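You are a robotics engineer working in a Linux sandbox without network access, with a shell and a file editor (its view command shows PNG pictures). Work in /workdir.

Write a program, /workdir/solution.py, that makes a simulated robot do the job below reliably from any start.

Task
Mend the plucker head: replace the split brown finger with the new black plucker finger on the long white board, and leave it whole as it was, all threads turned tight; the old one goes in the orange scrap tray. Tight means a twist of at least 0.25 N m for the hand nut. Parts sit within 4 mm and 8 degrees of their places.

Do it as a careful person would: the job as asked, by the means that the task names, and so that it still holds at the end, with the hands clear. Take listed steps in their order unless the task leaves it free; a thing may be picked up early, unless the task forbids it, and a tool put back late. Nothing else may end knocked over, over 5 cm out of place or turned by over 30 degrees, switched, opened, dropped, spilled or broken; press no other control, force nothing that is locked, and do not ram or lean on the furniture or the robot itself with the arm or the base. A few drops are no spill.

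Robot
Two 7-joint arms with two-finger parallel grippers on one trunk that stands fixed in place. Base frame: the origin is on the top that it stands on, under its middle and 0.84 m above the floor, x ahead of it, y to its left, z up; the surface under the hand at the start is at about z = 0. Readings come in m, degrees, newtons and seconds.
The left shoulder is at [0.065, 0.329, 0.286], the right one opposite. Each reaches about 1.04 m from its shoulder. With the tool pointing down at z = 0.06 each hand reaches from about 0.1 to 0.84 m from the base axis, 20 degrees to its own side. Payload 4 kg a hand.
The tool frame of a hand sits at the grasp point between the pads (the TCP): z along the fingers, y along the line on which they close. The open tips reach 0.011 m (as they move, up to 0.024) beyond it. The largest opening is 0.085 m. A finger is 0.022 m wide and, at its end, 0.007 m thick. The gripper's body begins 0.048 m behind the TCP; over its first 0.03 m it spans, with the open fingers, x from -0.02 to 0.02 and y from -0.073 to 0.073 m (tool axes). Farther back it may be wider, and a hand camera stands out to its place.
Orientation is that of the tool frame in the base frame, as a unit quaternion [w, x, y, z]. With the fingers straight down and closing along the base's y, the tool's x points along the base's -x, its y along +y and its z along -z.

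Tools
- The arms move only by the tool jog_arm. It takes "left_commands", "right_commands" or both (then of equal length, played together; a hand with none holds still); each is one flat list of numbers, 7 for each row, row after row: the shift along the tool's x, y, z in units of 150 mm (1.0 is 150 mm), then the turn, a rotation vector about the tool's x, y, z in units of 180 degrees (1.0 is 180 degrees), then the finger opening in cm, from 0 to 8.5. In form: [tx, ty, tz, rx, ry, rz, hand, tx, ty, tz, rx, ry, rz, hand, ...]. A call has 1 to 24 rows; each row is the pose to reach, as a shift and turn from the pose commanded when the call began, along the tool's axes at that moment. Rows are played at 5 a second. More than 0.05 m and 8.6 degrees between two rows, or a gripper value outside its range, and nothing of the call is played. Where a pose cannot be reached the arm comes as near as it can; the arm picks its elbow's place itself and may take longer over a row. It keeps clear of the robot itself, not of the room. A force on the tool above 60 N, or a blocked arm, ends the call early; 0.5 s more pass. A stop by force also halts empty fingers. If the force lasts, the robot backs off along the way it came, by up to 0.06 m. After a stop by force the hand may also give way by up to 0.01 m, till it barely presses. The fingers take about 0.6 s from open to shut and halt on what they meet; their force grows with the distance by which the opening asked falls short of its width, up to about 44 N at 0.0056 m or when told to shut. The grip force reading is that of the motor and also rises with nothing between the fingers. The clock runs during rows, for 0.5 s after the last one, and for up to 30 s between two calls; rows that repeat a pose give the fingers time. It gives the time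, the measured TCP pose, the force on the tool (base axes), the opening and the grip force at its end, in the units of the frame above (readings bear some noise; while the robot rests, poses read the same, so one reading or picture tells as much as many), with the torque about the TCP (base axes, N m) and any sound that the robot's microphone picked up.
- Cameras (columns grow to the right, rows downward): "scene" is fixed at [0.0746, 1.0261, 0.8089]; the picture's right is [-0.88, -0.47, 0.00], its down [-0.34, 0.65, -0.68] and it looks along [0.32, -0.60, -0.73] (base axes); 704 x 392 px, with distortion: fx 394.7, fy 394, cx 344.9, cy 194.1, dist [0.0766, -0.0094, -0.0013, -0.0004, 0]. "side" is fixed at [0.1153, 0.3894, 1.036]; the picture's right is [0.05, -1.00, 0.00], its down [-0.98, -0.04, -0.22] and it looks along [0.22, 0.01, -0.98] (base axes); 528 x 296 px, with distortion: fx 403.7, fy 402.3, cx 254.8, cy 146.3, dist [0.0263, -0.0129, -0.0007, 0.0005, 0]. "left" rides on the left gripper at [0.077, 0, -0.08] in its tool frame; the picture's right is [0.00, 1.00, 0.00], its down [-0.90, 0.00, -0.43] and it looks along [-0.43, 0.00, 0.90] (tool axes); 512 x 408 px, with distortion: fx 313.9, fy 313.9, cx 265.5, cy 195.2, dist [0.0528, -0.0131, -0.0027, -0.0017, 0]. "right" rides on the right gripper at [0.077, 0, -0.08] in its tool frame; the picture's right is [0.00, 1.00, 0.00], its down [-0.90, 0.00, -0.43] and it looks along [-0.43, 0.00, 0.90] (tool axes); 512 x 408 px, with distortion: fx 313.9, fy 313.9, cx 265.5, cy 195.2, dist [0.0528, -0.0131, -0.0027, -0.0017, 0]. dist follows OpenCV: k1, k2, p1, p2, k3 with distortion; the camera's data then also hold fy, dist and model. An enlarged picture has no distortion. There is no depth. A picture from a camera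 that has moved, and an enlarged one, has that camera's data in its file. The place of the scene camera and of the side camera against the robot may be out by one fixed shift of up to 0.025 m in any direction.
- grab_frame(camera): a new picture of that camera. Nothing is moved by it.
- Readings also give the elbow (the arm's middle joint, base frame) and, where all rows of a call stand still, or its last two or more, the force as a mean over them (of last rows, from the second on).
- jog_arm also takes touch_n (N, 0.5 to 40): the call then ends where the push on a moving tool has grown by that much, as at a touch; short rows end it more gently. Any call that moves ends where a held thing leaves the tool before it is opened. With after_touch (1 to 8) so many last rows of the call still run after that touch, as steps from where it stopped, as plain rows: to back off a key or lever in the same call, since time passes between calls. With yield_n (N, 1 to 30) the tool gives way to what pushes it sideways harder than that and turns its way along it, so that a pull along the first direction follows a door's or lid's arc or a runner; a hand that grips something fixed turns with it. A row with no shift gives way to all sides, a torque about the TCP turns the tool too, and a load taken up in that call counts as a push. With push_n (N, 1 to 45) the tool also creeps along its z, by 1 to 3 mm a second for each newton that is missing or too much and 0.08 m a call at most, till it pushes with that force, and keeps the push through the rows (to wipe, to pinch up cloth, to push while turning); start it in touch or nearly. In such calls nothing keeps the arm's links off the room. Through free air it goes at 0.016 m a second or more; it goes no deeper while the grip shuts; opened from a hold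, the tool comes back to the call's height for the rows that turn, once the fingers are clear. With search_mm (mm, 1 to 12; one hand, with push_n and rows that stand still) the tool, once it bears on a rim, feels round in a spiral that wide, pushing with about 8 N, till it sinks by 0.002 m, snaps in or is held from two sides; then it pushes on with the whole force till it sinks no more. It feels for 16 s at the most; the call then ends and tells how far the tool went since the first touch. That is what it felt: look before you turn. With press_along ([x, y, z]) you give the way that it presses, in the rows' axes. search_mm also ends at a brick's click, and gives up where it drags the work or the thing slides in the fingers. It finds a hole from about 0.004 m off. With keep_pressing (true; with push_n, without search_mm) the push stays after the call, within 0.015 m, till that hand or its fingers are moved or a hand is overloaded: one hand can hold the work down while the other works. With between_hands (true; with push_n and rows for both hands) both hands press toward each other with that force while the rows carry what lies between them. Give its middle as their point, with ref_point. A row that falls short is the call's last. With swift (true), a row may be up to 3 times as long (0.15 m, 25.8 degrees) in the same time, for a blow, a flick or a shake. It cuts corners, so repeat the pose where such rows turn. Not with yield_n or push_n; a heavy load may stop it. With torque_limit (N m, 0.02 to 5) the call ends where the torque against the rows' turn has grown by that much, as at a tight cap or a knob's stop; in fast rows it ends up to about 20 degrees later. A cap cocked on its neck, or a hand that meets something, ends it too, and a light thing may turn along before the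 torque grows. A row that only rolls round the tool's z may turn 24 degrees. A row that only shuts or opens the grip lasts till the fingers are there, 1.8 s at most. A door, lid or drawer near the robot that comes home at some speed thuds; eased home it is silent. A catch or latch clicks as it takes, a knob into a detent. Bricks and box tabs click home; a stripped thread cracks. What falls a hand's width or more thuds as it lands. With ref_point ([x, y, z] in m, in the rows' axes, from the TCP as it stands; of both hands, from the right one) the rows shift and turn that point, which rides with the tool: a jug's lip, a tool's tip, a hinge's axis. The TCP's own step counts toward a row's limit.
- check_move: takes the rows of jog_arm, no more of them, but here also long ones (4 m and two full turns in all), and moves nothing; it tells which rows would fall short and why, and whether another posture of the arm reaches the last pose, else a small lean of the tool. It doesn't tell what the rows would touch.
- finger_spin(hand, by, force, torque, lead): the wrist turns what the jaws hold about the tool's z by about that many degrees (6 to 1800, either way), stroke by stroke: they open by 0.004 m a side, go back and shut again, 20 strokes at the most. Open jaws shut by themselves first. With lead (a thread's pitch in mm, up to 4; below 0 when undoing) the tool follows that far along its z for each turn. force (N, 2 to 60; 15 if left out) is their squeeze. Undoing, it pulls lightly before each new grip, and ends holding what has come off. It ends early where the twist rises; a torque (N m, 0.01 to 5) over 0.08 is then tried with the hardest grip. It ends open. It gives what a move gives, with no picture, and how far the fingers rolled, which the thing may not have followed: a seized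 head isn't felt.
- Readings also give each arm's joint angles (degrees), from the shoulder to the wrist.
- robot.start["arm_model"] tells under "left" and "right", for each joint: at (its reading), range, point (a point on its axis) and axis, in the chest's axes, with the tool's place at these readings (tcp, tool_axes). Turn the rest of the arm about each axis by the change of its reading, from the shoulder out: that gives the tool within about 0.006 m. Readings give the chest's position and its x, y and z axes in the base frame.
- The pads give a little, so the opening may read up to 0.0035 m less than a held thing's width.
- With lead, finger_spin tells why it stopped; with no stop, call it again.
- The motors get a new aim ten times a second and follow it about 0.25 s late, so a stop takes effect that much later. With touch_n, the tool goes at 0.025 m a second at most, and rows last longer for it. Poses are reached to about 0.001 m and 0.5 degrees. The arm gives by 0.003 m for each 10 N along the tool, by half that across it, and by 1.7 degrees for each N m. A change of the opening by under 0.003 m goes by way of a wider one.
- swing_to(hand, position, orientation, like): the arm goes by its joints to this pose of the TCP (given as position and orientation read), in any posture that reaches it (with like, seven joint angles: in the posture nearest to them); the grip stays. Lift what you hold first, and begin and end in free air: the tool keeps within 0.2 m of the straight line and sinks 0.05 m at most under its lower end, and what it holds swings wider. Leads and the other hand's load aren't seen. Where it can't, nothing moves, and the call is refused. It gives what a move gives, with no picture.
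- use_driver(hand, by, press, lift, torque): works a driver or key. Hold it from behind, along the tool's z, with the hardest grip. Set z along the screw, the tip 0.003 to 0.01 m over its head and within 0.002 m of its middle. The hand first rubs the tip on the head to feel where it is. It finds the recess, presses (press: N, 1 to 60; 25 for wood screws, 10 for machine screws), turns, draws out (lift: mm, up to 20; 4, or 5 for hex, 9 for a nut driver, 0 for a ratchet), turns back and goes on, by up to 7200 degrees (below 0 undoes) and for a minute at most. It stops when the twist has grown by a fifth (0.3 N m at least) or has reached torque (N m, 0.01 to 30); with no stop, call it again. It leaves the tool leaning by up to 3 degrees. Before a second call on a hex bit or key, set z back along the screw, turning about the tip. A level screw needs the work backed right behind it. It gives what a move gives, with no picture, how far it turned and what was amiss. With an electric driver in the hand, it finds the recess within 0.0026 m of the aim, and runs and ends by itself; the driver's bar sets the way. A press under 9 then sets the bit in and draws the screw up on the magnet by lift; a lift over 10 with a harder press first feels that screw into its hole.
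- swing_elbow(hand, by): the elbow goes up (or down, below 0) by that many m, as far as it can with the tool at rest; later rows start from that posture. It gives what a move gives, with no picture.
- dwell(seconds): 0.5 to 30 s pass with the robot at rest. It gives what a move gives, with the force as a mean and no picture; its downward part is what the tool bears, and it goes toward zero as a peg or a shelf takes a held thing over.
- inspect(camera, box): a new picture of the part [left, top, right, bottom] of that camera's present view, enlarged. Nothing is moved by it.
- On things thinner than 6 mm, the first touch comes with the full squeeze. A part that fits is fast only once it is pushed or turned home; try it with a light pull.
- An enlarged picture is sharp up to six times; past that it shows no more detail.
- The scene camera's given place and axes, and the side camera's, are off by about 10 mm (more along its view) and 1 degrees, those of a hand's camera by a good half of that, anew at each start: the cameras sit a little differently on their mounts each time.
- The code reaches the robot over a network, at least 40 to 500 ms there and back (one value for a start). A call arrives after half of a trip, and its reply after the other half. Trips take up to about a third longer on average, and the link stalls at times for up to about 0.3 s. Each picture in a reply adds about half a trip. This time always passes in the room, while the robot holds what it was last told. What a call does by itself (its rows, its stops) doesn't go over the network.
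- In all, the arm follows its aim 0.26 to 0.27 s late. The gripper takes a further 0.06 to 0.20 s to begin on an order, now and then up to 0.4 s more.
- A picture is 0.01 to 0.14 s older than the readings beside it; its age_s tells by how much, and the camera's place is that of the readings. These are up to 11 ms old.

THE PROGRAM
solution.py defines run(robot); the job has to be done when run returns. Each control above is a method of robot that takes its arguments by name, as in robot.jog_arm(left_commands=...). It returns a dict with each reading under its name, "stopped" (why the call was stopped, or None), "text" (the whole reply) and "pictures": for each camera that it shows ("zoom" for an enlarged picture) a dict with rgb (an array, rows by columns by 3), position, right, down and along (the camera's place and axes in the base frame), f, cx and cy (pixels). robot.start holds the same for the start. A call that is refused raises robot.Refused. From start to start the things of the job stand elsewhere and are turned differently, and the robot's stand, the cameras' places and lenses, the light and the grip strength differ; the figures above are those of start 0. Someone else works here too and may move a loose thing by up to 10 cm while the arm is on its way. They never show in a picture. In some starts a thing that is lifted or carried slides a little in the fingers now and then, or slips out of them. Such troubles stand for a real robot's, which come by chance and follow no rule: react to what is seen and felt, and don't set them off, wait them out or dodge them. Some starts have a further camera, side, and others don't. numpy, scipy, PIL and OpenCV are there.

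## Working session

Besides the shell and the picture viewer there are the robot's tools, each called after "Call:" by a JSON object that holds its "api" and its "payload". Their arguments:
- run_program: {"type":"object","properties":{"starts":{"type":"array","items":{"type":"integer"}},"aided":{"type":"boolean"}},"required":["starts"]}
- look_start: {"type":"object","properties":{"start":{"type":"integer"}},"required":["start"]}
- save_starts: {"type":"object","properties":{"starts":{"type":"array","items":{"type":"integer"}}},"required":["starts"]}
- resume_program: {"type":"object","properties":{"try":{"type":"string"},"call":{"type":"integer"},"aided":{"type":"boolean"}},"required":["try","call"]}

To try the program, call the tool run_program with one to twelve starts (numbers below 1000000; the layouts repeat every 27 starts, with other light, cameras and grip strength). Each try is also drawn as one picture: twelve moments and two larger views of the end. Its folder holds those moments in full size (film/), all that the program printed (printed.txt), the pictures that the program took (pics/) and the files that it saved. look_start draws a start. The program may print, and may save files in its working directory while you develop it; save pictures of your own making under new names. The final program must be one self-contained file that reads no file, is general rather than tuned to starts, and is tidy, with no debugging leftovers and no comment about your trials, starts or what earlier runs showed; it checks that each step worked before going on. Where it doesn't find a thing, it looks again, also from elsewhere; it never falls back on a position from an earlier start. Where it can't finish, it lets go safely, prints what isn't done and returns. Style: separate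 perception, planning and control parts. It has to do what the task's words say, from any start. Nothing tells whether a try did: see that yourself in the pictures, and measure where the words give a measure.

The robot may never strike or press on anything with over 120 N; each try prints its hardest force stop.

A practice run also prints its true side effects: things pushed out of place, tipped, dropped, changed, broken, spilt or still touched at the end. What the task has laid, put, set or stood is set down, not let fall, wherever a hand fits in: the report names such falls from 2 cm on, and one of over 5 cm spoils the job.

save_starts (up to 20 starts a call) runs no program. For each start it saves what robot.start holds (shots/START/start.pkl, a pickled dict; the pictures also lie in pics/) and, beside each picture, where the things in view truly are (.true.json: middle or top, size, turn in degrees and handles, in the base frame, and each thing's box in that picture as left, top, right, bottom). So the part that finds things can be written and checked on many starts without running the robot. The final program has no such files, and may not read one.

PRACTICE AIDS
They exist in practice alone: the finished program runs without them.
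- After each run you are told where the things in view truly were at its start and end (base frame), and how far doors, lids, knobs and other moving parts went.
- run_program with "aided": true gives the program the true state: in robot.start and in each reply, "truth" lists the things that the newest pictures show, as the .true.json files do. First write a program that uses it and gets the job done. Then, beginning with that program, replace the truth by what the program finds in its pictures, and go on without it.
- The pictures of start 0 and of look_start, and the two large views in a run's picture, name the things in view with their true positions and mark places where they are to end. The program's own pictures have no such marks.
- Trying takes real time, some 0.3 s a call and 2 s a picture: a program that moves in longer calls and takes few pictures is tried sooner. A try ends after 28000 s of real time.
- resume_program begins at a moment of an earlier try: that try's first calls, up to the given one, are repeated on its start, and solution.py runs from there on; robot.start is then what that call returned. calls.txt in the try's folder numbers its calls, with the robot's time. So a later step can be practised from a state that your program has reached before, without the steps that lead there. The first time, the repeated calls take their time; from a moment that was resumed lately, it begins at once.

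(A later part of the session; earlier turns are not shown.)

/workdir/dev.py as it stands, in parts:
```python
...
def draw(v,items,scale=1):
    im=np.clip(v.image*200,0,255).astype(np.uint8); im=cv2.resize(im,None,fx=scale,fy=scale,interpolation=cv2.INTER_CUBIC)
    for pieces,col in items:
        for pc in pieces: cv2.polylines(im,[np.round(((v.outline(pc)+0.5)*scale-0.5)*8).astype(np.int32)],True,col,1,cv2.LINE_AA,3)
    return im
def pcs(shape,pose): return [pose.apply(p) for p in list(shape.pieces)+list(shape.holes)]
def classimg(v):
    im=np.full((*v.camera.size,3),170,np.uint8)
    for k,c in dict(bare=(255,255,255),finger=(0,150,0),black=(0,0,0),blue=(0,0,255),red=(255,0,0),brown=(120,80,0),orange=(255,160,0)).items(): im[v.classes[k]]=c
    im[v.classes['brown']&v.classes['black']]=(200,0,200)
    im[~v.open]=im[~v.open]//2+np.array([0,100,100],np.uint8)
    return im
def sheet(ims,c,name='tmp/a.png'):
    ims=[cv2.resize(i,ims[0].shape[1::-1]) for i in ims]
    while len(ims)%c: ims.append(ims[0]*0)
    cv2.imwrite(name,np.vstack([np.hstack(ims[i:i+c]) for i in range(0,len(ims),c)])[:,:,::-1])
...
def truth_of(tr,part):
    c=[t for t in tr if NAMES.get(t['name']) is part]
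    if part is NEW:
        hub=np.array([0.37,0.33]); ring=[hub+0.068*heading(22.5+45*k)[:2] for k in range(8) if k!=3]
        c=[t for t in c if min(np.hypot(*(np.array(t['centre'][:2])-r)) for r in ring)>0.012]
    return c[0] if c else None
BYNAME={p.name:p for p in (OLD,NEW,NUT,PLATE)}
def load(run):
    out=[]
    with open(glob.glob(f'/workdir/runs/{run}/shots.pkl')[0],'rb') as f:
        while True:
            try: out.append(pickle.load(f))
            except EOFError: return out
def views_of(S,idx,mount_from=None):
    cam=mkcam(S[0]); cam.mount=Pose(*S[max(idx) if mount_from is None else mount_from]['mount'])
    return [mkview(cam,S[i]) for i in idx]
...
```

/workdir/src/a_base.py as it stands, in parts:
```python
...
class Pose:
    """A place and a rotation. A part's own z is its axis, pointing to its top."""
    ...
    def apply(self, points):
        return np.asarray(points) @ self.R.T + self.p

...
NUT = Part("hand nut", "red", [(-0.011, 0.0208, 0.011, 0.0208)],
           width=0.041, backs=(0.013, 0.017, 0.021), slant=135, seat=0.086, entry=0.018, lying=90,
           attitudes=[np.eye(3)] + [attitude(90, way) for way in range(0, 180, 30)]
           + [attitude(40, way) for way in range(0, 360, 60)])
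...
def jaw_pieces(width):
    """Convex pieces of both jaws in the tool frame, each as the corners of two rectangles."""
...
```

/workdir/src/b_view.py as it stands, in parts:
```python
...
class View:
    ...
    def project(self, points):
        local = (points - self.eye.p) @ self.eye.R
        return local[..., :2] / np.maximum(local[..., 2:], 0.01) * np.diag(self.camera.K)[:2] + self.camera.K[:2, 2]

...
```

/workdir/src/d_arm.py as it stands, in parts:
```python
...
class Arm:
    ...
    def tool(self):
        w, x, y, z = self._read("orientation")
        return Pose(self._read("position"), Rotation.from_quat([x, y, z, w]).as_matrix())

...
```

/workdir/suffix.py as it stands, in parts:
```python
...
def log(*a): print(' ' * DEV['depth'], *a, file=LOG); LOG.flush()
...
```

```bash
cd /workdir; awk '/move_part split/{c++} c==1' runs/016_start0/log.txt | head -48 | cut -c1-230; grep -h "blocked" runs/016_start*/log.txt | grep jog | cut -c1-150
```

```text
 > move_part split finger in its place
  = grasping Posture(stance=array([ 0.4,  0.4,  0.2,  split finger [<[341.1 770.2  29.2] t98.0>90 s-90>, <[341.1 770.2  29.2] t98.0>-90 s90>, <[341.1 770.2  29.2] t98.0>135 s-45> ..32] 180 -> [307.4 356.3  84.4   0.   -0.   37.4] 
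  > grasp split finger [307.4 356.3  84.4   0.   -0.   37.4]
   #108 jog_arm 6  t 377.5 [308.  357.5 132.9  -0.1  -0.1  37.4] w 0.0318 F [-0.3, -0.3, -0.1] J [ -3   9   5 136  -1  35 -29] 
   #109 jog_arm 1  t 378.4 [307.4 355.6 132.6  -0.1  -0.1  37.4] w 0.0318 F [0.0, -0.3, 0.6] J [ -2   9   4 136  -1  34 -30] 
   #110 LOOK 29
   #111 jog_arm 13 {'touch_n': 3} t 382.0 [307.6 355.2  85.2  -0.1  -0.   37.4] w 0.0318 F [0.5, 0.1, -0.3] J [ -3  18   4 140  -3  22 -28] 
   #112 jog_arm 1  t 382.9 [308.  356.4  84.   -0.   -0.3  37.4] w 0.0318 F [0.0, 0.0, 0.0] J [ -4  18   4 140  -3  22 -28] 
   #113 jog_arm 1  t 384.2 [307.9 356.3  83.9  -0.1  -0.1  37.4] w 0.0173 F [0.0, 0.8, 0.4] J [ -4  18   4 140  -3  22 -28] 
  > lift 0.0140
   #114 jog_arm 4 {'touch_n': 10} t 385.7 [307.8 356.4  98.4  -0.1  -0.1  37.4] w 0.0173 F [0.0, 0.5, -0.6] J [ -3  15   4 139  -3  25 -28] 
   #115 jog_arm 1  t 386.6 [307.1 356.3 112.   -0.1  -0.   37.4] w 0.0173 F [0.0, 0.5, 0.1] J [ -3  13   4 138  -2  29 -28] 
   #116 jog_arm 1  t 387.4 [308.3 356.9 113.3  -0.1  -0.1  37.4] w 0.0173 F [0.1, -0.1, -0.3] J [ -3  13   4 138  -2  30 -28] 
   #117 LOOK 30
   = check_grip split finger <[-0.4  0.  19.5] t179.8>64 s-120> v30 -> <[-5.8 -0.  26.3] t177.6>172 s-120> (0.0s)
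     TRUE [([0.308, 0.357, 0.093], 0, -90.0)] was <[308.1 356.6  93.8] t0.0>-16 s157> now <[303.7 353.3  87. ] t2.4>-138 s157>
  #118 jog_arm 1  t 388.7 [308.4 355.9 120.3  -0.1  -0.1  37.4] w 0.0167 F [0.6, 0.4, 0.5] J [ -2  12   4 137  -2  31 -29] 
  #119 jog_arm 3  t 390.2 [308.  356.8 213.9  -0.   -0.3  37.4] w 0.0167 F [0.8, 0.4, -0.6] J [ -2  -1   5 127   0  54 -31] 
  #120 jog_arm 12  t 393.2 [335.8 769.8 212.8   6.8  -4.1  57.9] w 0.0167 F [-0.3, -0.5, 0.0] J [-42  28  25  90 -14  57  12] 
  #121 jog_arm 1  t 394.3 [335.1 768.6 213.6   7.1  -4.2  57.8] w 0.0167 F [-0.4, -1.0, 0.3] J [-42  28  25  90 -14  57  12] 
  #122 LOOK 31
  = find_tray [v31] -> <[341.1 770.9  14.4] t0.0>0 s90> (0.0s)
  > set_down [<[341.1 770.9  29.2] t98.0>90 s-90>, <[341.1 770.9  29.2] t98.0>-90 s90>, <[341.1 770.9  29.2] t98.0>135 s-45> ..32]
   > bring [<[341.1 770.9  29.2] t98.0>90 s-90>, <[341.1 770.9  29.2] t98.0>-90 s90>, <[341.1 770.9  29.2] t98.0>135 s-45> ..32]
    #123 jog_arm 8  t 397.2 [341.6 752.5  96.2  49.3  -0.7  88.8] w 0.0167 F [-0.4, -0.7, 0.0] J [  0  50  49 129 -24 -16 -37] stopped in row 8 (left hand): the arm was blocked (forearm on something outside); the comm
    SETBACK stopped in row 8 (left hand): the arm was blocked (forearm on something outside); the commanded pose is now the measured one
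   SETBACK stopped in row 8 (left hand): the arm was blocked (forearm on something outside); the commanded pose is now the measured one
  SETBACK stopped in row 8 (left hand): the arm was blocked (forearm on something outside); the commanded pose is now the measured one
 > recover
  > set_down [<[200.  670.   49.4] t0.0>0 s157>, <[360.   90.   49.4] t0.0>0 s157>, <[200.  710.   49.4] t0.0>0 s157> ..20]
   > bring [<[200.  670.   49.4] t0.0>0 s157>, <[360.   90.   49.4] t0.0>0 s157>, <[200.  710.   49.4] t0.0>0 s157> ..20]
    #124 jog_arm 1  t 398.7 [341.3 753.7 126.4  49.1  -0.7  88.8] w 0.0167 F [0.2, -0.3, -0.1] J [  3  46  54 129 -23 -12 -34] 
    #125 jog_arm 8  t 401.1 [202.7 676.1 125.5  -2.1   0.5  67.4] w 0.0167 F [0.4, 0.4, -0.2] J [-53  25  20 114 -12  45  13] 
    #126 jog_arm 1  t 402.0 [201.6 676.7 101.5  -2.1   0.5  67.4] w 0.0167 F [-0.4, 0.8, 0.4] J [-54  28  19 115 -14  41  15] 
   #127 jog_arm 13 {'touch_n': 3} t 404.7 [202.2 676.3  69.7  -2.1   0.5  67.4] w 0.0167 F [-0.2, -0.5, 1.5] J [-56  32  17 117 -16  36  16] stopped in row 10 (left hand): the force on the tool changed by as much as was asked; the
   > release
    #128 jog_arm 1  t 406.0 [201.3 676.   69.7  -2.1   0.5  67.4] w 0.0304 F [0.5, -0.5, 0.6] J [-56  32  17 117 -16  36  17] 
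    #129 jog_arm 2  t 407.3 [202.4 675.6 117.8  -2.1   0.8  67.4] w 0.0304 F [0.5, -0.1, 0.5] J [-53  26  20 114 -12  44  13] 
    #130 jog_arm 1  t 408.2 [201.6 676.7 117.5  -2.1   0.9  67.4] w 0.0304 F [0.0, -0.1, -0.7] J [-53  26  20 114 -12  44  13] 
  > go_home
   #131 jog_arm 3  t 409.5 [200.8 676.3 219.9  -1.9   0.4  67.6] w 0.0304 F [-0.9, -0.5, -0.3] J [-50  16  23 106  -7  62   9] 
   #132 swing_to   t 413.4 [366.2 329.2 262.7   0.1 -21.9  -0.1] w 0.0304 F [0.2, 1.2, 0.0] J [  0 -12   0 130   0  40   0] 
 > take_stock None
  > survey
   > go_home
   #133 jog_arm 6  t 415.3 [318.2 138.5 250.7  -5.5 -23.5 -13.3] w 0.0852 F [-0.8, 0.4, -0.4] J [  5  -8 -38 129  12  37 -39] 
   #134 LOOK 32
   #135 jog_arm 6  t 417.7 [317.7 332.7 249.7  -0.2 -23.8   0. ] w 0.0852 F [-0.6, -0.1, 0.9] J [  4 -20   4 138   2  38  -1] 
    #123 jog_arm 8  t 397.2 [341.6 752.5  96.2  49.3  -0.7  88.8] w 0.0167 F [-0.4, -0.7, 0.0] J [  0  50  49 129 -24 -16 -37] stopped in row 8 (left 
    #122 jog_arm 10  t 377.3 [327.2 751.1  99.4  49.5   0.5 102.1] w 0.0168 F [0.4, -0.1, 0.0] J [ -1  49  48 131 -27 -18 -45] stopped in row 10 (left
    #163 jog_arm 9  t 437.3 [337.1 755.7  99.2  50.9  -0.3  89.7] w 0.0167 F [0.8, -1.4, -0.6] J [ -1  50  48 130 -28 -19 -34] stopped in row 9 (left 
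    #204 jog_arm 9  t 501.3 [334.9 760.3 104.6  50.9  -0.6  89.7] w 0.0173 F [-5.9, 2.2, 10.0] J [  0  50  50 130 -23 -18 -38] stopped in row 9 (left 
    #247 jog_arm 9  t 562.8 [334.4 755.2  97.4  52.3  -1.2  89.7] w 0.0172 F [-2.8, 2.5, 0.9] J [ -2  51  46 132 -30 -23 -33] stopped in row 9 (left h
    #126 jog_arm 9  t 407.3 [335.  756.5 104.6  49.8   0.5  88.8] w 0.017 F [-2.7, 2.6, 2.0] J [  1  50  52 129 -22 -15 -38] stopped in row 9 (left ha
    #170 jog_arm 9  t 480.4 [338.9 756.9  99.9  51.2  -1.   89.6] w 0.017 F [-2.8, 2.6, 1.5] J [ -1  50  48 130 -27 -20 -34] stopped in row 9 (left ha
    #209 jog_arm 9  t 538.9 [331.9 758.9 110.   50.3   0.9  89.6] w 0.017 F [-3.0, 4.1, 4.0] J [  2  50  53 129 -21 -14 -39] stopped in row 9 (left ha
    #249 jog_arm 9  t 608.1 [332.2 762.8 103.6  52.6  -0.7  91.6] w 0.0176 F [-3.8, 0.3, 2.4] J [ -2  50  47 131 -29 -22 -35] stopped in row 9 (left h
    #120 jog_arm 8  t 388.7 [337.7 755.5  97.9  50.2  -1.2  89.3] w 0.0169 F [-3.2, 3.9, 3.6] J [ -1  50  49 130 -22 -19 -39] stopped in row 8 (left h
    #160 jog_arm 9  t 449.9 [341.8 755.6  95.   50.   -1.1  88.8] w 0.0176 F [2.1, -0.7, -2.9] J [ -1  50  48 130 -26 -18 -35] stopped in row 9 (left 
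    #203 jog_arm 9  t 511.8 [331.7 761.8 105.   50.5   0.2  89.9] w 0.0173 F [-3.0, 2.7, 4.2] J [  0  50  51 130 -22 -16 -39] stopped in row 9 (left h
   #243 jog_arm 12 {'touch_n': 3} t 574.0 [350.2 752.8  79.1  52.7  -3.1  89.5] w 0.0175 F [-0.6, -0.5, -0.8] J [ -7  51  36 130 -39 -29 -26] stopped 
    #124 jog_arm 9  t 393.8 [335.8 756.6 105.4  50.6   0.1  89.6] w 0.0168 F [-2.1, 1.4, 1.8] J [  1  50  51 130 -24 -16 -37] stopped in row 9 (left h
    #163 jog_arm 9  t 456.6 [334.9 759.1 102.4  50.1   0.8  89.6] w 0.0171 F [-4.7, 3.6, 4.5] J [  0  50  50 129 -27 -15 -33] stopped in row 9 (left h
    #205 jog_arm 9  t 521.0 [332.5 760.5 101.5  52.1  -1.2  90.5] w 0.017 F [-5.5, 3.4, 3.8] J [ -2  51  48 131 -26 -22 -37] stopped in row 9 (left ha
    #250 jog_arm 10  t 590.9 [331.5 760.  101.3  51.6   0.8 106.4] w 0.0171 F [-5.0, 3.5, 5.4] J [ -1  50  48 130 -32 -19 -46] stopped in row 10 (left
    #123 jog_arm 9  t 392.1 [336.2 757.  105.2  50.4  -0.2  88.8] w 0.0167 F [-3.7, 4.9, 5.6] J [  1  50  51 130 -22 -16 -38] stopped in row 9 (left h
```

View /workdir/runs/016_start1/film.png

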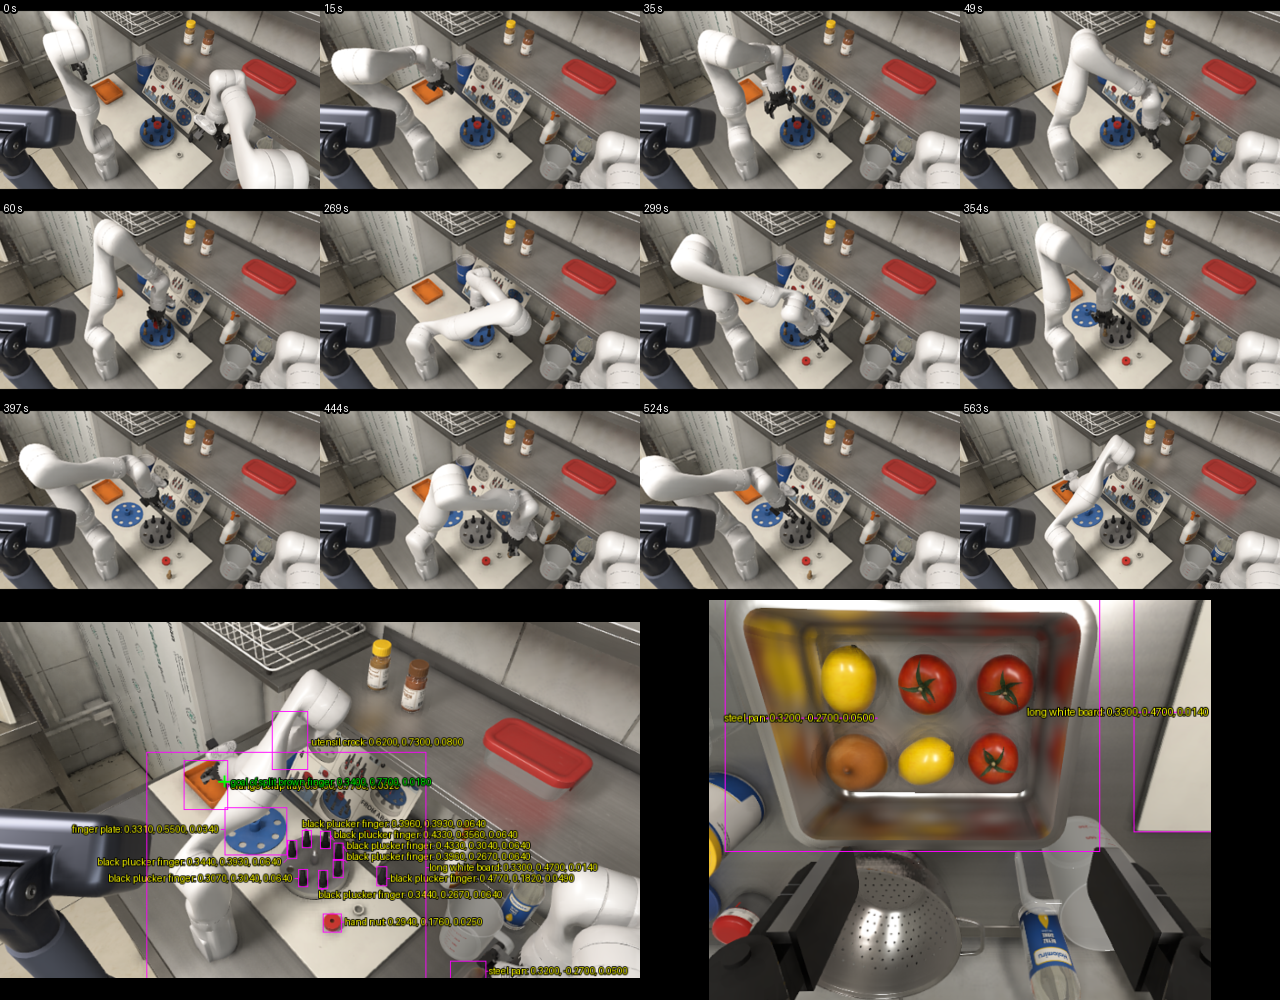

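```bash
cd /workdir; grep -h -A1 "= check_grip" runs/016_start{0,7}/log.txt | grep -v "^--" | sed -E 's/<\[[^>]*>[^>]*> (v[0-9]+)/\1/' | cut -c1-170 | paste - - | sed -E 's/ +/ /g' | cut -c1-250; awk '/move_part new/{c++} c==1' runs/016_start0/log.txt | grep -v "TRUE\|check_grip\|bring" | head -50 | cut -c1-150
```

```text
 = check_grip hand nut v14 -> <[-6.4 -0. 17.5] t173.0>-177 s-165> (0.0s)	 TRUE [([0.37, 0.329, 0.138], 0, -14.0)] was <[370.3 329.3 138.4] t0.7>157 s47> now <[373.2 334.5 134.1] t7.1>62 s47>
 = check_grip finger plate v24 -> <[-1.8 0.2 17.1] t179.4>144 s-165> (0.1s)	 TRUE [([0.371, 0.331, 0.138], 0, -90.0)] was <[371.5 330.7 138.2] t0.0>0 s158> now <[370.1 330.7 138.6] t0.5>172 s158>
 = check_grip split finger v30 -> <[-5.8 -0. 26.3] t177.6>172 s-120> (0.0s)	 TRUE [([0.308, 0.357, 0.093], 0, -90.0)] was <[308.1 356.6 93.8] t0.0>-16 s157> now <[303.7 353.3 87. ] t2.4>-138 s157>
 = check_grip split finger v41 -> <[ 6.3 0.2 22.8] t172.0>-162 s-165> (0.1s)	 TRUE [([0.202, 0.674, 0.049], 1, -60.0)] was <[201.1 672.4 75.9] t0.0>-57 s-121> now <[203.1 678.7 73.1] t8.3>-125 s-121>
 = check_grip new finger v50 -> <[-1.2 -0.2 24.5] t177.4>-154 s-30> (0.0s)	 TRUE [([0.299, 0.186, 0.071], 1, -105.0)] was <[298.9 186.6 77. ] t0.0>-77 s0> now <[297.5 187.6 72.5] t2.7>128 s0>
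 = check_grip new finger v51 -> <[-4.3 -0.7 28.5] t156.6>-173 s-32> (0.0s)	 TRUE [([0.309, 0.357, 0.084], 3, -38.0)] was <[307.6 355.8 93.9] t0.2>60 s67> now <[304.6 354.3 90. ] t20.8>-148 s69>
 = check_grip new finger v52 -> <[-0.9 -0.9 35.5] t170.4>177 s-30> (0.1s)	 TRUE [([0.307, 0.356, 0.087], 17, -156.0)] was <[306.2 359.6 94. ] t0.2>-40 s-50> now <[306.8 359.3 86.3] t14.3>-94 s-50>
 = check_grip new finger v53 -> <[-5.5 -0.2 37.9] t151.4>176 s-32> (0.0s)	 TRUE [([0.311, 0.357, 0.095], 3, -67.0)] was <[306.9 356.6 93.3] t0.2>-112 s37> now <[302. 355.3 91.7] t19.1>-167 s39>
 = check_grip new finger v54 -> <[-3.9 0.3 40.2] t178.0>-41 s-30> (0.0s)	 TRUE [([0.308, 0.341, 0.112], 32, -169.0)] was <[308.9 349. 111.1] t1.5>-85 s-64> now <[308.3 348.7 108.4] t31.6>-87 s-60>
 = check_grip new finger v55 -> <[-3.5 0.3 39.1] t178.3>-48 s-30> (0.0s)	 TRUE [([0.312, 0.357, 0.099], 1, -67.0)] was <[307. 356. 92.5] t0.1>-141 s38> now <[307.5 356. 93.6] t0.5>-155 s38>
 = check_grip new finger v56 -> <[-1.7 0.2 37.9] t176.1>-172 s-30> (0.0s)	 TRUE [([0.313, 0.357, 0.099], 5, -68.0)] was <[307.6 356.3 93.1] t0.2>173 s37> now <[309.3 356.6 94.3] t5.2>-166 s37>
 = check_grip new finger v66 -> <[-4.9 0. 24.3] t178.2>175 s105> (0.0s)	 TRUE [([0.363, 0.088, 0.078], 0, -127.0)] was <[363.1 87.7 75.9] t0.0>0 s-142> now <[359.2 90.6 72.2] t1.8>147 s-142>
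 = check_grip new finger v67 -> <[-4.5 -0.1 26.6] t175.1>171 s105> (0.0s)	 TRUE [([0.312, 0.357, 0.099], 2, -74.0)] was <[306.3 356.9 94.5] t0.3>-7 s-97> now <[306.5 357.1 92.2] t2.9>-159 s-97>
 = check_grip finger plate v73 -> <[-2.2 0. 17.1] t179.5>-159 s-120> (0.1s)	 TRUE [([0.332, 0.552, 0.06], 0, -90.0)] was <[332.9 552.3 61.3] t0.0>70 s158> now <[331.3 551. 61.2] t0.7>-145 s157>
 = check_grip finger plate v74 -> <[-1.9 0.3 17.2] t179.9>162 s-120> (0.1s)	 TRUE [([0.371, 0.332, 0.137], 1, -90.0)] was <[370.4 331.5 137.8] t0.1>121 s158> now <[370.7 331.5 137.6] t0.3>24 s158>
 = check_grip hand nut v80 -> <[-5.4 -0. 18.2] t171.9>-175 s-60> (0.0s)	 TRUE [([0.263, 0.106, 0.051], 1, 53.0)] was <[262.5 106.4 52.7] t0.0>127 s5> now <[259.3 111.1 48. ] t8.1>118 s5>
 = check_grip hand nut v81 -> <[-5.1 0. 18. ] t172.2>-173 s-60> (0.0s)	 TRUE [([0.371, 0.323, 0.136], 8, 25.0)] was <[370.1 330.1 133.2] t0.3>106 s-23> now <[370. 329.8 133.3] t0.2>10 s-22>
 = check_grip hand nut v14 -> <[-4.7 -0.2 16. ] t173.7>-178 s-150> (0.0s)	 TRUE [([0.37, 0.33, 0.139], 1, -34.0)] was <[369.5 329.1 140.1] t0.6>129 s36> now <[372. 334.3 136.8] t6.5>67 s36>
 = check_grip finger plate v24 -> <[-0.3 -0.2 17.2] t179.7>52 s-150> (0.1s)	 TRUE [([0.37, 0.329, 0.138], 0, -90.0)] was <[370.3 329.3 139.5] t0.0>155 s157> now <[370. 329.5 139.6] t0.1>-6 s158>
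 = check_grip split finger v30 -> <[-3.6 -0.2 24.9] t179.2>175 s-120> (0.0s)	 TRUE [([0.307, 0.356, 0.092], 0, -90.0)] was <[307.3 356.4 93.8] t0.0>137 s157> now <[304.7 354.6 88.5] t1.0>-149 s157>
 = check_grip split finger v41 -> <[-2.1 -0.2 26.8] t178.3>-129 s-135> (0.1s)	 TRUE [([0.223, 0.119, 0.078], 1, 173.0)] was <[222.5 119.1 77.9] t0.0>-48 s86> now <[221. 121.1 74.8] t1.8>72 s86>
 = check_grip new finger v50 -> None (0.1s)	 TRUE [([0.228, 0.341, 0.051], 0, -93.0)] was <[229.2 340.7 78.2] t0.0>-18 s-2> now None
 = check_grip new finger v51 -> None (0.0s)	 TRUE [([0.293, 0.342, 0.074], 45, -51.0)] was <[307. 356.8 94.4] t0.1>-158 s52> now None
 > move_part new finger in its place
  = grasping Posture(stance=array([  0.3,   0.2,   0. new finger [<[308.  356.3  64.4] t0.0>0 s158>] 35 -> [298.5 186.   66.8   0.   -0.  -29.9] (0.3s
  > grasp new finger [298.5 186.   66.8   0.   -0.  -29.9]
   #181 jog_arm 2  t 481.6 [298.9 185.4 155.8   0.1  -0.1 -30. ] w 0.0317 F [-0.6, -0.8, -0.5] J [ 10  11 -24 128   7  42  -9] 
   #182 jog_arm 3  t 483.1 [297.9 186.2  84.8   0.1  -0.  -30. ] w 0.0317 F [0.1, -0.7, 0.4] J [ 16  22 -18 134  16  26 -18] 
   #183 LOOK 49
   #184 jog_arm 5 {'touch_n': 3} t 485.0 [298.1 186.5  66.6   0.1  -0.1 -29.9] w 0.0317 F [0.4, 0.4, 0.3] J [ 19  25 -15 136  18  21 -20] 
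   #185 jog_arm 1  t 486.3 [298.2 186.6  66.8   0.1  -0.1 -29.9] w 0.0171 F [-0.3, -0.1, 0.3] J [ 19  25 -15 136  18  21 -20] 
  > lift 0
   #186 jog_arm 1  t 487.2 [298.3 186.9  96.3   0.1  -0.1 -30. ] w 0.0159 F [0.4, 0.6, -1.0] J [ 15  20 -20 134  14  28 -16] 
   #187 jog_arm 1  t 488.1 [298.4 186.8  97.    0.1  -0.1 -29.9] w 0.0158 F [0.3, -0.4, -0.9] J [ 15  20 -20 134  14  28 -16] 
   #188 LOOK 50
  > insert 0.0140 0
    #189 jog_arm 1  t 489.4 [298.3 187.3 101.    0.1  -0.1 -30. ] w 0.0158 F [0.4, 1.0, -0.2] J [ 14  19 -20 133  14  29 -16] 
    #190 jog_arm 3  t 490.7 [298.3 186.4 174.4   0.1  -0.  -29.9] w 0.0158 F [-0.3, -0.1, -0.6] J [  9   9 -24 126   5  46  -7] 
    #191 jog_arm 10  t 493.5 [310.2 356.9 172.7  -0.5   2.6  37.4] w 0.0152 F [-0.5, 0.1, -0.5] J [-10   6  -3 129   0  48 -31] 
    #192 jog_arm 2  t 494.6 [309.8 356.7 118.3  -0.7   2.7  37.4] w 0.0147 F [0.0, -0.1, -1.0] J [ -9  14  -3 134   1  34 -32] 
   #193 LOOK 51
    #194 jog_arm 1  t 495.9 [310.1 356.4 122.9  -0.6   2.6  37.4] w 0.0147 F [-0.5, -0.1, -0.1] J [ -9  13  -3 134   0  36 -32] 
    #195 jog_arm 1  t 496.8 [309.3 356.6 133.1  -0.7   2.7  37.6] w 0.0147 F [0.8, -0.3, 0.1] J [ -9  11  -3 133   0  38 -31] 
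    #196 jog_arm 18  t 501.1 [308.4 341.4 133.2  23.5   0.2 -82. ] w 0.0147 F [0.4, 0.8, -0.7] J [  4  18 -24 133  38  49  24] 
    #197 jog_arm 1  t 502.0 [307.4 340.8 117.   23.4   0.4 -82.5] w 0.0147 F [-0.1, -0.7, 0.0] J [  6  21 -23 134  41  46  21] 
   #198 jog_arm 1  t 503.0 [308.1 340.6 109.9  23.6  -0.  -82.3] w 0.0147 F [-0.4, -0.5, -1.2] J [  7  22 -22 135  43  45  18] 
   #199 jog_arm 1  t 503.9 [309.1 340.9 109.5  23.3   0.3 -82.5] w 0.0147 F [0.0, 0.2, 1.7] J [  6  22 -22 135  42  45  19] 
   #200 jog_arm 1  t 504.9 [307.8 340.6 109.4  23.2   0.  -81.9] w 0.0147 F [1.1, -0.8, 2.5] J [  6  22 -22 135  43  45  18] 
   #201 jog_arm 8 {'touch_n': 4} t 506.0 [307.4 340.6 109.4  23.2   0.2 -82. ] w 0.0147 F [-1.0, -0.6, 1.3] J [  6  22 -22 135  43  45  18] stopped in
   > feel_for_hole
    #202 jog_arm 2 {'push_n': 8, 'search_mm': 4} t 523.3 [306.3 344.6 109.7  23.2   1.8 -79.8] w 0.0147 F [-3.7, -4.1, 7.0] J [  5  22 -21 134  41  45
   > lift -0.0029
    #203 jog_arm 1 {'touch_n': 10} t 524.1 [307.1 344.3 109.6  23.4   1.7 -79.8] w 0.0147 F [-3.0, -3.5, 14.6] J [  6  22 -21 134  41  46  19] 
    #204 jog_arm 1  t 525.0 [307.8 344.9 112.3  23.1   1.3 -79.7] w 0.0147 F [-0.8, 0.1, 0.1] J [  6  22 -21 134  41  45  19] 
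    #205 jog_arm 1  t 525.9 [306.9 344.2 118.4  23.6   1.4 -79.8] w 0.0147 F [0.0, -0.7, 0.1] J [  6  21 -22 134  40  47  20] 
    #206 LOOK 52
    #207 jog_arm 1  t 527.3 [306.9 344.5 126.8  23.6   1.4 -79.8] w 0.0147 F [-0.5, -0.1, 0.1] J [  5  19 -22 133  38  48  22] 
    #208 jog_arm 1  t 528.2 [306.7 344.7 130.6  23.6   1.5 -79.8] w 0.0147 F [0.4, -0.5, -0.6] J [  5  19 -23 133  38  49  23] 
    #209 jog_arm 14  t 531.7 [315.6 356.4 131.4  -2.    9.8   8.1] w 0.0147 F [0.0, 0.0, 0.0] J [-14  17  -8 126   2  47  -4] 
    #210 jog_arm 1  t 532.7 [313.6 356.9 128.2  -1.7   9.3   7.9] w 0.0147 F [0.7, 0.4, 0.0] J [-14  17  -8 127   2  45  -4] 
   #211 LOOK 53
    #212 jog_arm 1  t 534.0 [314.9 356.7 133.4  -1.7   9.2   7.9] w 0.0147 F [-0.1, 0.0, -0.6] J [-14  17  -8 126   2  46  -4] 
    #213 jog_arm 16  t 537.9 [306.1 332.9 132.9  28.4  -1.6 -96.9] w 0.0147 F [-0.8, -0.1, -0.9] J [ 11  21 -25 133  42  53  28] 
    #214 jog_arm 1  t 538.8 [305.6 334.  132.8  28.4  -1.5 -96.9] w 0.0147 F [-0.2, -0.1, -0.8] J [ 11  21 -25 134  42  53  28] 
   #215 jog_arm 1  t 539.7 [305.5 334.2 117.4  28.4  -1.5 -96.9] w 0.0147 F [-0.5, 0.9, -0.8] J [ 12  24 -24 135  45  50  24] 
   #216 jog_arm 1  t 540.6 [306.4 332.3 115.7  28.4  -1.5 -96.9] w 0.0147 F [0.2, -0.3, -0.8] J [ 12  24 -23 134  45  50  24] 
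   #217 jog_arm 1  t 541.5 [306.8 334.  115.4  28.8  -1.2 -96.9] w 0.0147 F [-0.6, -0.4, -0.3] J [ 13  24 -23 134  45  51  24] 
   #218 jog_arm 8 {'touch_n': 4} t 543.1 [306.7 333.9 106.3  28.8  -1.2 -96.9] w 0.0147 F [-0.5, -0.5, 1.2] J [ 12  26 -24 135  47  50  21] stopped in
   > feel_for_hole
    #219 jog_arm 2 {'push_n': 8, 'search_mm': 4} t 554.6 [308.8 325.1  99.8  29.9   0.4 -93.4] w 0.0147 F [0.2, -0.3, 0.8] J [ 15  29 -23 132  46  52 
   > lift 0.0133
    #220 jog_arm 4 {'touch_n': 10} t 556.1 [308.9 325.2 113.1  30.    0.4 -93.4] w 0.0147 F [-0.2, 0.7, 0.3] J [ 14  27 -24 132  44  54  21] 
    #221 jog_arm 1  t 557.0 [308.6 325.2 141.5  29.9   0.4 -93.4] w 0.0147 F [0.6, 1.2, 0.3] J [ 12  22 -26 130  39  58  26] 
```

```bash
cd /workdir; cat > tmp/p6.py <<'E'
exec(open('dev.py').read())
ims=[]
def crop(v,c,items,half=80,sc=3):
    u=np.round(v.project(c)).astype(int); x=np.clip(u[0]-half,0,512-2*half); y=np.clip(u[1]-half,0,408-2*half)
    a=draw(v,items,sc)[y*sc:(y+2*half)*sc,x*sc:(x+2*half)*sc]
    b=cv2.resize(classimg(v),None,fx=sc,fy=sc,interpolation=cv2.INTER_NEAREST)[y*sc:(y+2*half)*sc,x*sc:(x+2*half)*sc]
    return [a,b]
for s,idx in ((0,14),(0,30),(0,50),(0,51),(0,66),(7,41)):
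    S=load(f'016_start{s}'); v=views_of(S,[idx])[0]; part=BYNAME[S[idx]['load']]
    P=Pose(np.array(truth_of(S[idx]['truth'],part)['centre']))
    ims+=crop(v,P.p,[(pcs(part,P),(0,255,0)),([v.tool.apply(p) for p in jaw_pieces(S[idx]['w'])],(255,0,255))],*((120,2) if part is NUT else (80,3)))
sheet(ims,4)
E
python3 tmp/p6.py
```

```text
(no output)
```

View /workdir/tmp/a.png

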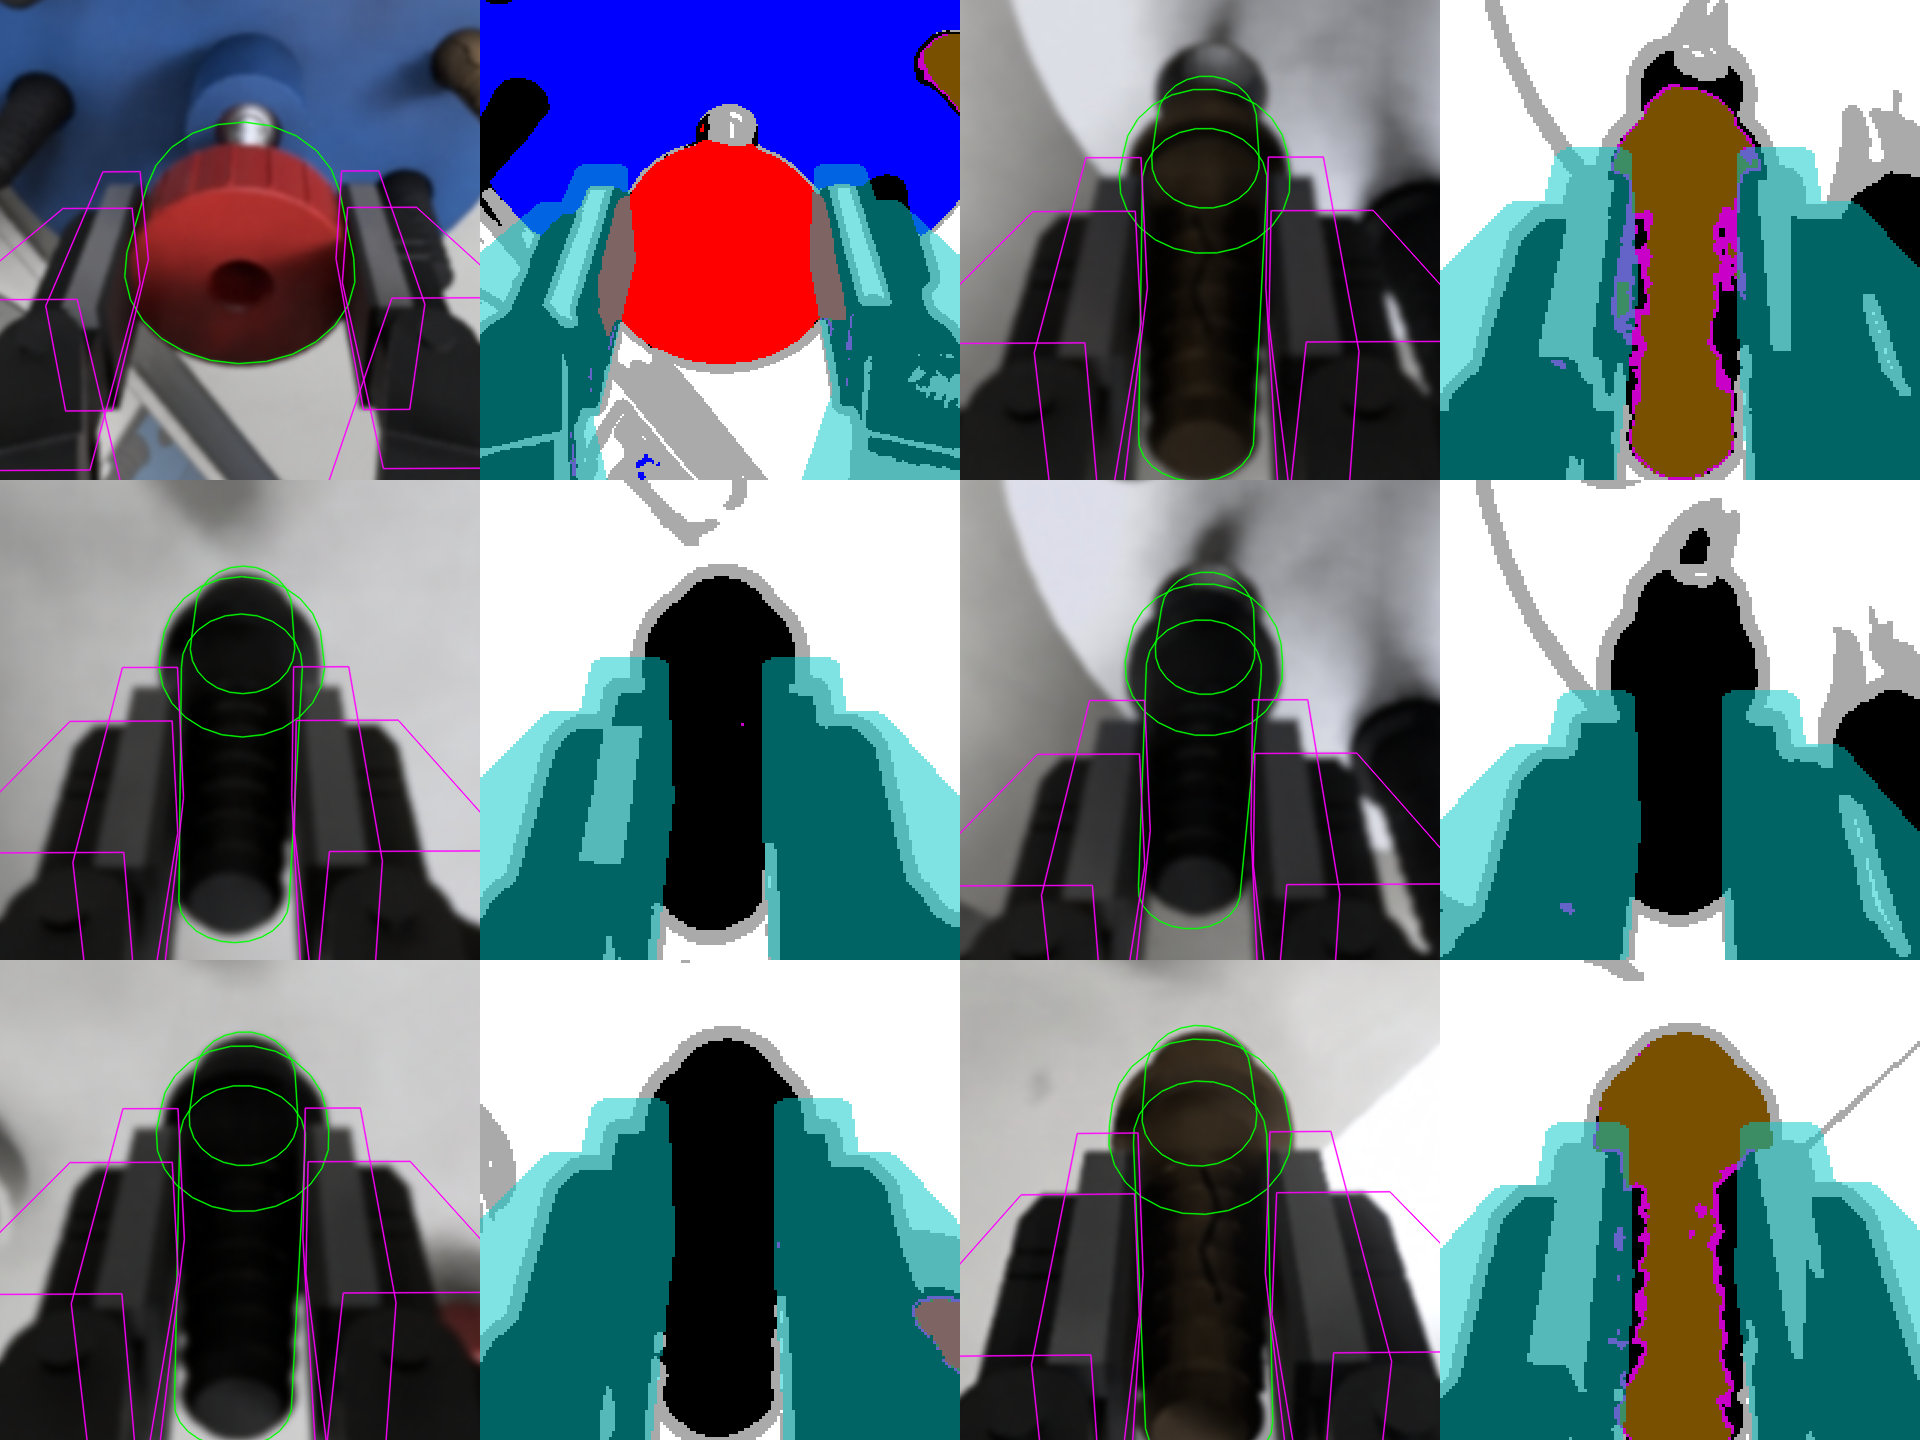

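```bash
cd /workdir; cat > widths.py <<'E'
import sys,re,glob
for f in sorted(glob.glob(f'runs/{sys.argv[1]}/log.txt')):
    print(f); cur=None
    for l in open(f):
        m=re.search(r'> grasp (\w+ \w+)',l)
        if m: cur=[m.group(1)]; on=False
        if cur and '> lift' in l and not on: on=True; cur.append(last)
        m=re.search(r' w ([0-9.]+) F',l)
        if m:
            last=round(float(m.group(1))*1000,1)
            if cur and on and (len(cur)<2 or abs(cur[-1]-last)>0.15): cur.append(last)
        if cur and ('> release' in l or 'slipped' in l or '> start_thread' in l): print('   ',cur,'SLIP' if 'slipped' in l else ''); cur=None
E
python3 widths.py '016*'; awk '/move_part new/{c++} c==1' runs/016_start7/log.txt | grep -v "TRUE\|check_grip\|bring" | head -24 | cut -c1-150
```

```text
runs/016_start0/log.txt
    ['hand nut', 40.6] 
    ['finger plate', 34.0] 
    ['split finger', 17.3, 16.7] 
    ['split finger', 16.9, 13.2, 12.3] 
    ['new finger', 17.1, 15.9, 15.2, 14.7] 
    ['new finger', 17.3, 16.7] 
    ['finger plate', 34.3] 
    ['hand nut', 39.9] 
runs/016_start1/log.txt
    ['hand nut', 40.7] 
    ['finger plate', 33.6] 
    ['split finger', 16.8] 
    ['split finger', 16.7] 
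    ['split finger', 17.3] 
runs/016_start11/log.txt
    ['hand nut', 41.7] 
    ['finger plate', 33.7] 
    ['split finger', 17.0] 
    ['split finger', 17.0] 
    ['split finger', 17.0] 
runs/016_start19/log.txt
    ['hand nut', 40.5] 
    ['finger plate', 33.7] 
    ['split finger', 16.9] 
    ['split finger', 17.6] 
    ['split finger', 17.3] 
runs/016_start25/log.txt
    ['hand nut', 40.2] 
    ['finger plate', 33.5] 
    ['split finger', 16.8] 
    ['split finger', 17.1] 
    ['split finger', 17.0] 
runs/016_start7/log.txt
    ['hand nut', 41.1] 
    ['finger plate', 33.7] 
    ['split finger', 16.7, 16.4, 16.1] 
    ['split finger', 16.3] 
    ['new finger', 17.0, 14.0, 13.3, 0.0] SLIP
 > move_part new finger in its place
  = grasping Posture(stance=array([ 0.2,  0.4,  0.2,  new finger [<[307.2 356.4  65.6] t0.0>0 s157>] 35 -> [232.5 341.1  67.9   0.4  15.   -1.6] (0.1s
  > grasp new finger [232.5 341.1  67.9   0.4  15.   -1.6]
   #182 jog_arm 3  t 492.1 [233.4 341.8  83.3   0.4  14.8  -1.3] w 0.0309 F [-0.5, 0.7, -0.2] J [ -4  21  -1 140   3  34   1] 
   #183 jog_arm 1  t 493.0 [232.5 341.1  83.    0.5  14.8  -1.8] w 0.0309 F [-0.1, 0.0, 1.1] J [ -3  21  -2 140   3  34   1] 
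   #184 LOOK 49
   #185 jog_arm 4 {'touch_n': 3} t 494.9 [232.5 340.6  68.3   0.5  14.9  -1.8] w 0.0309 F [-0.3, 0.0, 0.5] J [ -3  24  -1 141   3  30   1] 
   #186 jog_arm 1  t 496.1 [232.5 340.6  68.4   0.2  14.9  -1.8] w 0.017 F [-0.9, -0.5, -0.1] J [ -4  24  -2 141   3  30   1] 
  > lift 0
   #187 jog_arm 1  t 497.0 [232.7 340.7  97.3   0.2  14.9  -1.7] w 0.014 F [0.3, 0.4, -0.2] J [ -4  18  -2 139   2  38   2] 
   #188 jog_arm 1  t 497.9 [232.8 340.7  98.2   0.2  14.9  -1.8] w 0.0133 F [-0.1, 0.2, -1.0] J [ -4  18  -2 139   2  38   2] 
   #189 LOOK 50
  > insert 0.0140 0
    #190 jog_arm 1  t 499.4 [232.8 340.7 115.2   0.2  14.9  -1.8] w 0.0133 F [0.2, 0.4, -1.1] J [ -4  15  -2 138   2  43   2] 
    #191 jog_arm 8  t 501.7 [309.4 359.  114.3 -11.9   9.   52.1] w 0.0133 F [0.9, 0.1, 1.8] J [-11  20   8 128 -16  46 -21] 
    #192 jog_arm 1  t 502.6 [309.1 359.7 114.4 -11.9   8.9  52. ] w 0.0133 F [-0.5, -0.4, 1.3] J [-11  20   8 128 -16  46 -21] 
   #193 LOOK 51
    #194 jog_arm 1  t 503.9 [309.9 358.7 115.3 -11.8   9.   51.9] w 0.0133 F [-0.4, 0.7, -0.7] J [-11  20   8 128 -16  46 -21] 
   #195 jog_arm 1  t 504.7 [310.1 360.8 109.3 -12.2   9.3  52. ] w 0.0133 F [0.8, 1.0, 1.8] J [-12  21   8 128 -16  45 -20] 
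   #196 jog_arm 1  t 505.6 [308.5 358.5 104.6 -11.9   8.9  52. ] w 0.0133 F [1.0, 2.0, 2.5] J [-11  22   8 129 -16  43 -20] 
   #197 jog_arm 1  t 506.5 [308.9 358.8 104.5 -11.9   8.9  52. ] w 0.0133 F [0.1, 0.4, 0.4] J [-11  22   8 129 -16  43 -20] 
   #198 jog_arm 7 {'touch_n': 4} t 507.7 [309.5 359.4 102.1 -11.7   8.8  52. ] w 0.0133 F [0.0, -0.6, -0.8] J [-11  22   8 129 -16  43 -20] stopped in
   > feel_for_hole
    #199 jog_arm 2 {'push_n': 8, 'search_mm': 4} t 516.2 [307.9 360.4  78.7 -11.6   8.4  52.1] w 0.0 F [0.1, -0.6, 0.3] J [-12  25   7 131 -19  37 -17
```

```bash
cd /workdir; cat > tmp/p7.py <<'E'
exec(open('dev.py').read())
o=pickle.load(open('runs/012_start15/out.pkl','rb'))
ims=[cv2.resize(o[i]['zoom']['rgb'],(512,408)) for i in (3,4,28,29,30,31) if 'zoom' in o[i]]
S=load('016_start0')
for i in (0,2,3):
    v=views_of(S,[i],10)[0]
    P=Pose(np.array([.37,.33,.1])); u=np.clip(np.round(v.project(P.p)).astype(int),[50,40],[462,368])
    if i<3: ims.append(draw(v,[(pcs(NUT,P),(0,255,0))],5)[(u[1]-40)*5:(u[1]+40)*5,(u[0]-50)*5:(u[0]+50)*5])
sheet(ims,4)
E
python3 tmp/p7.py
```

```text
(no output)
```

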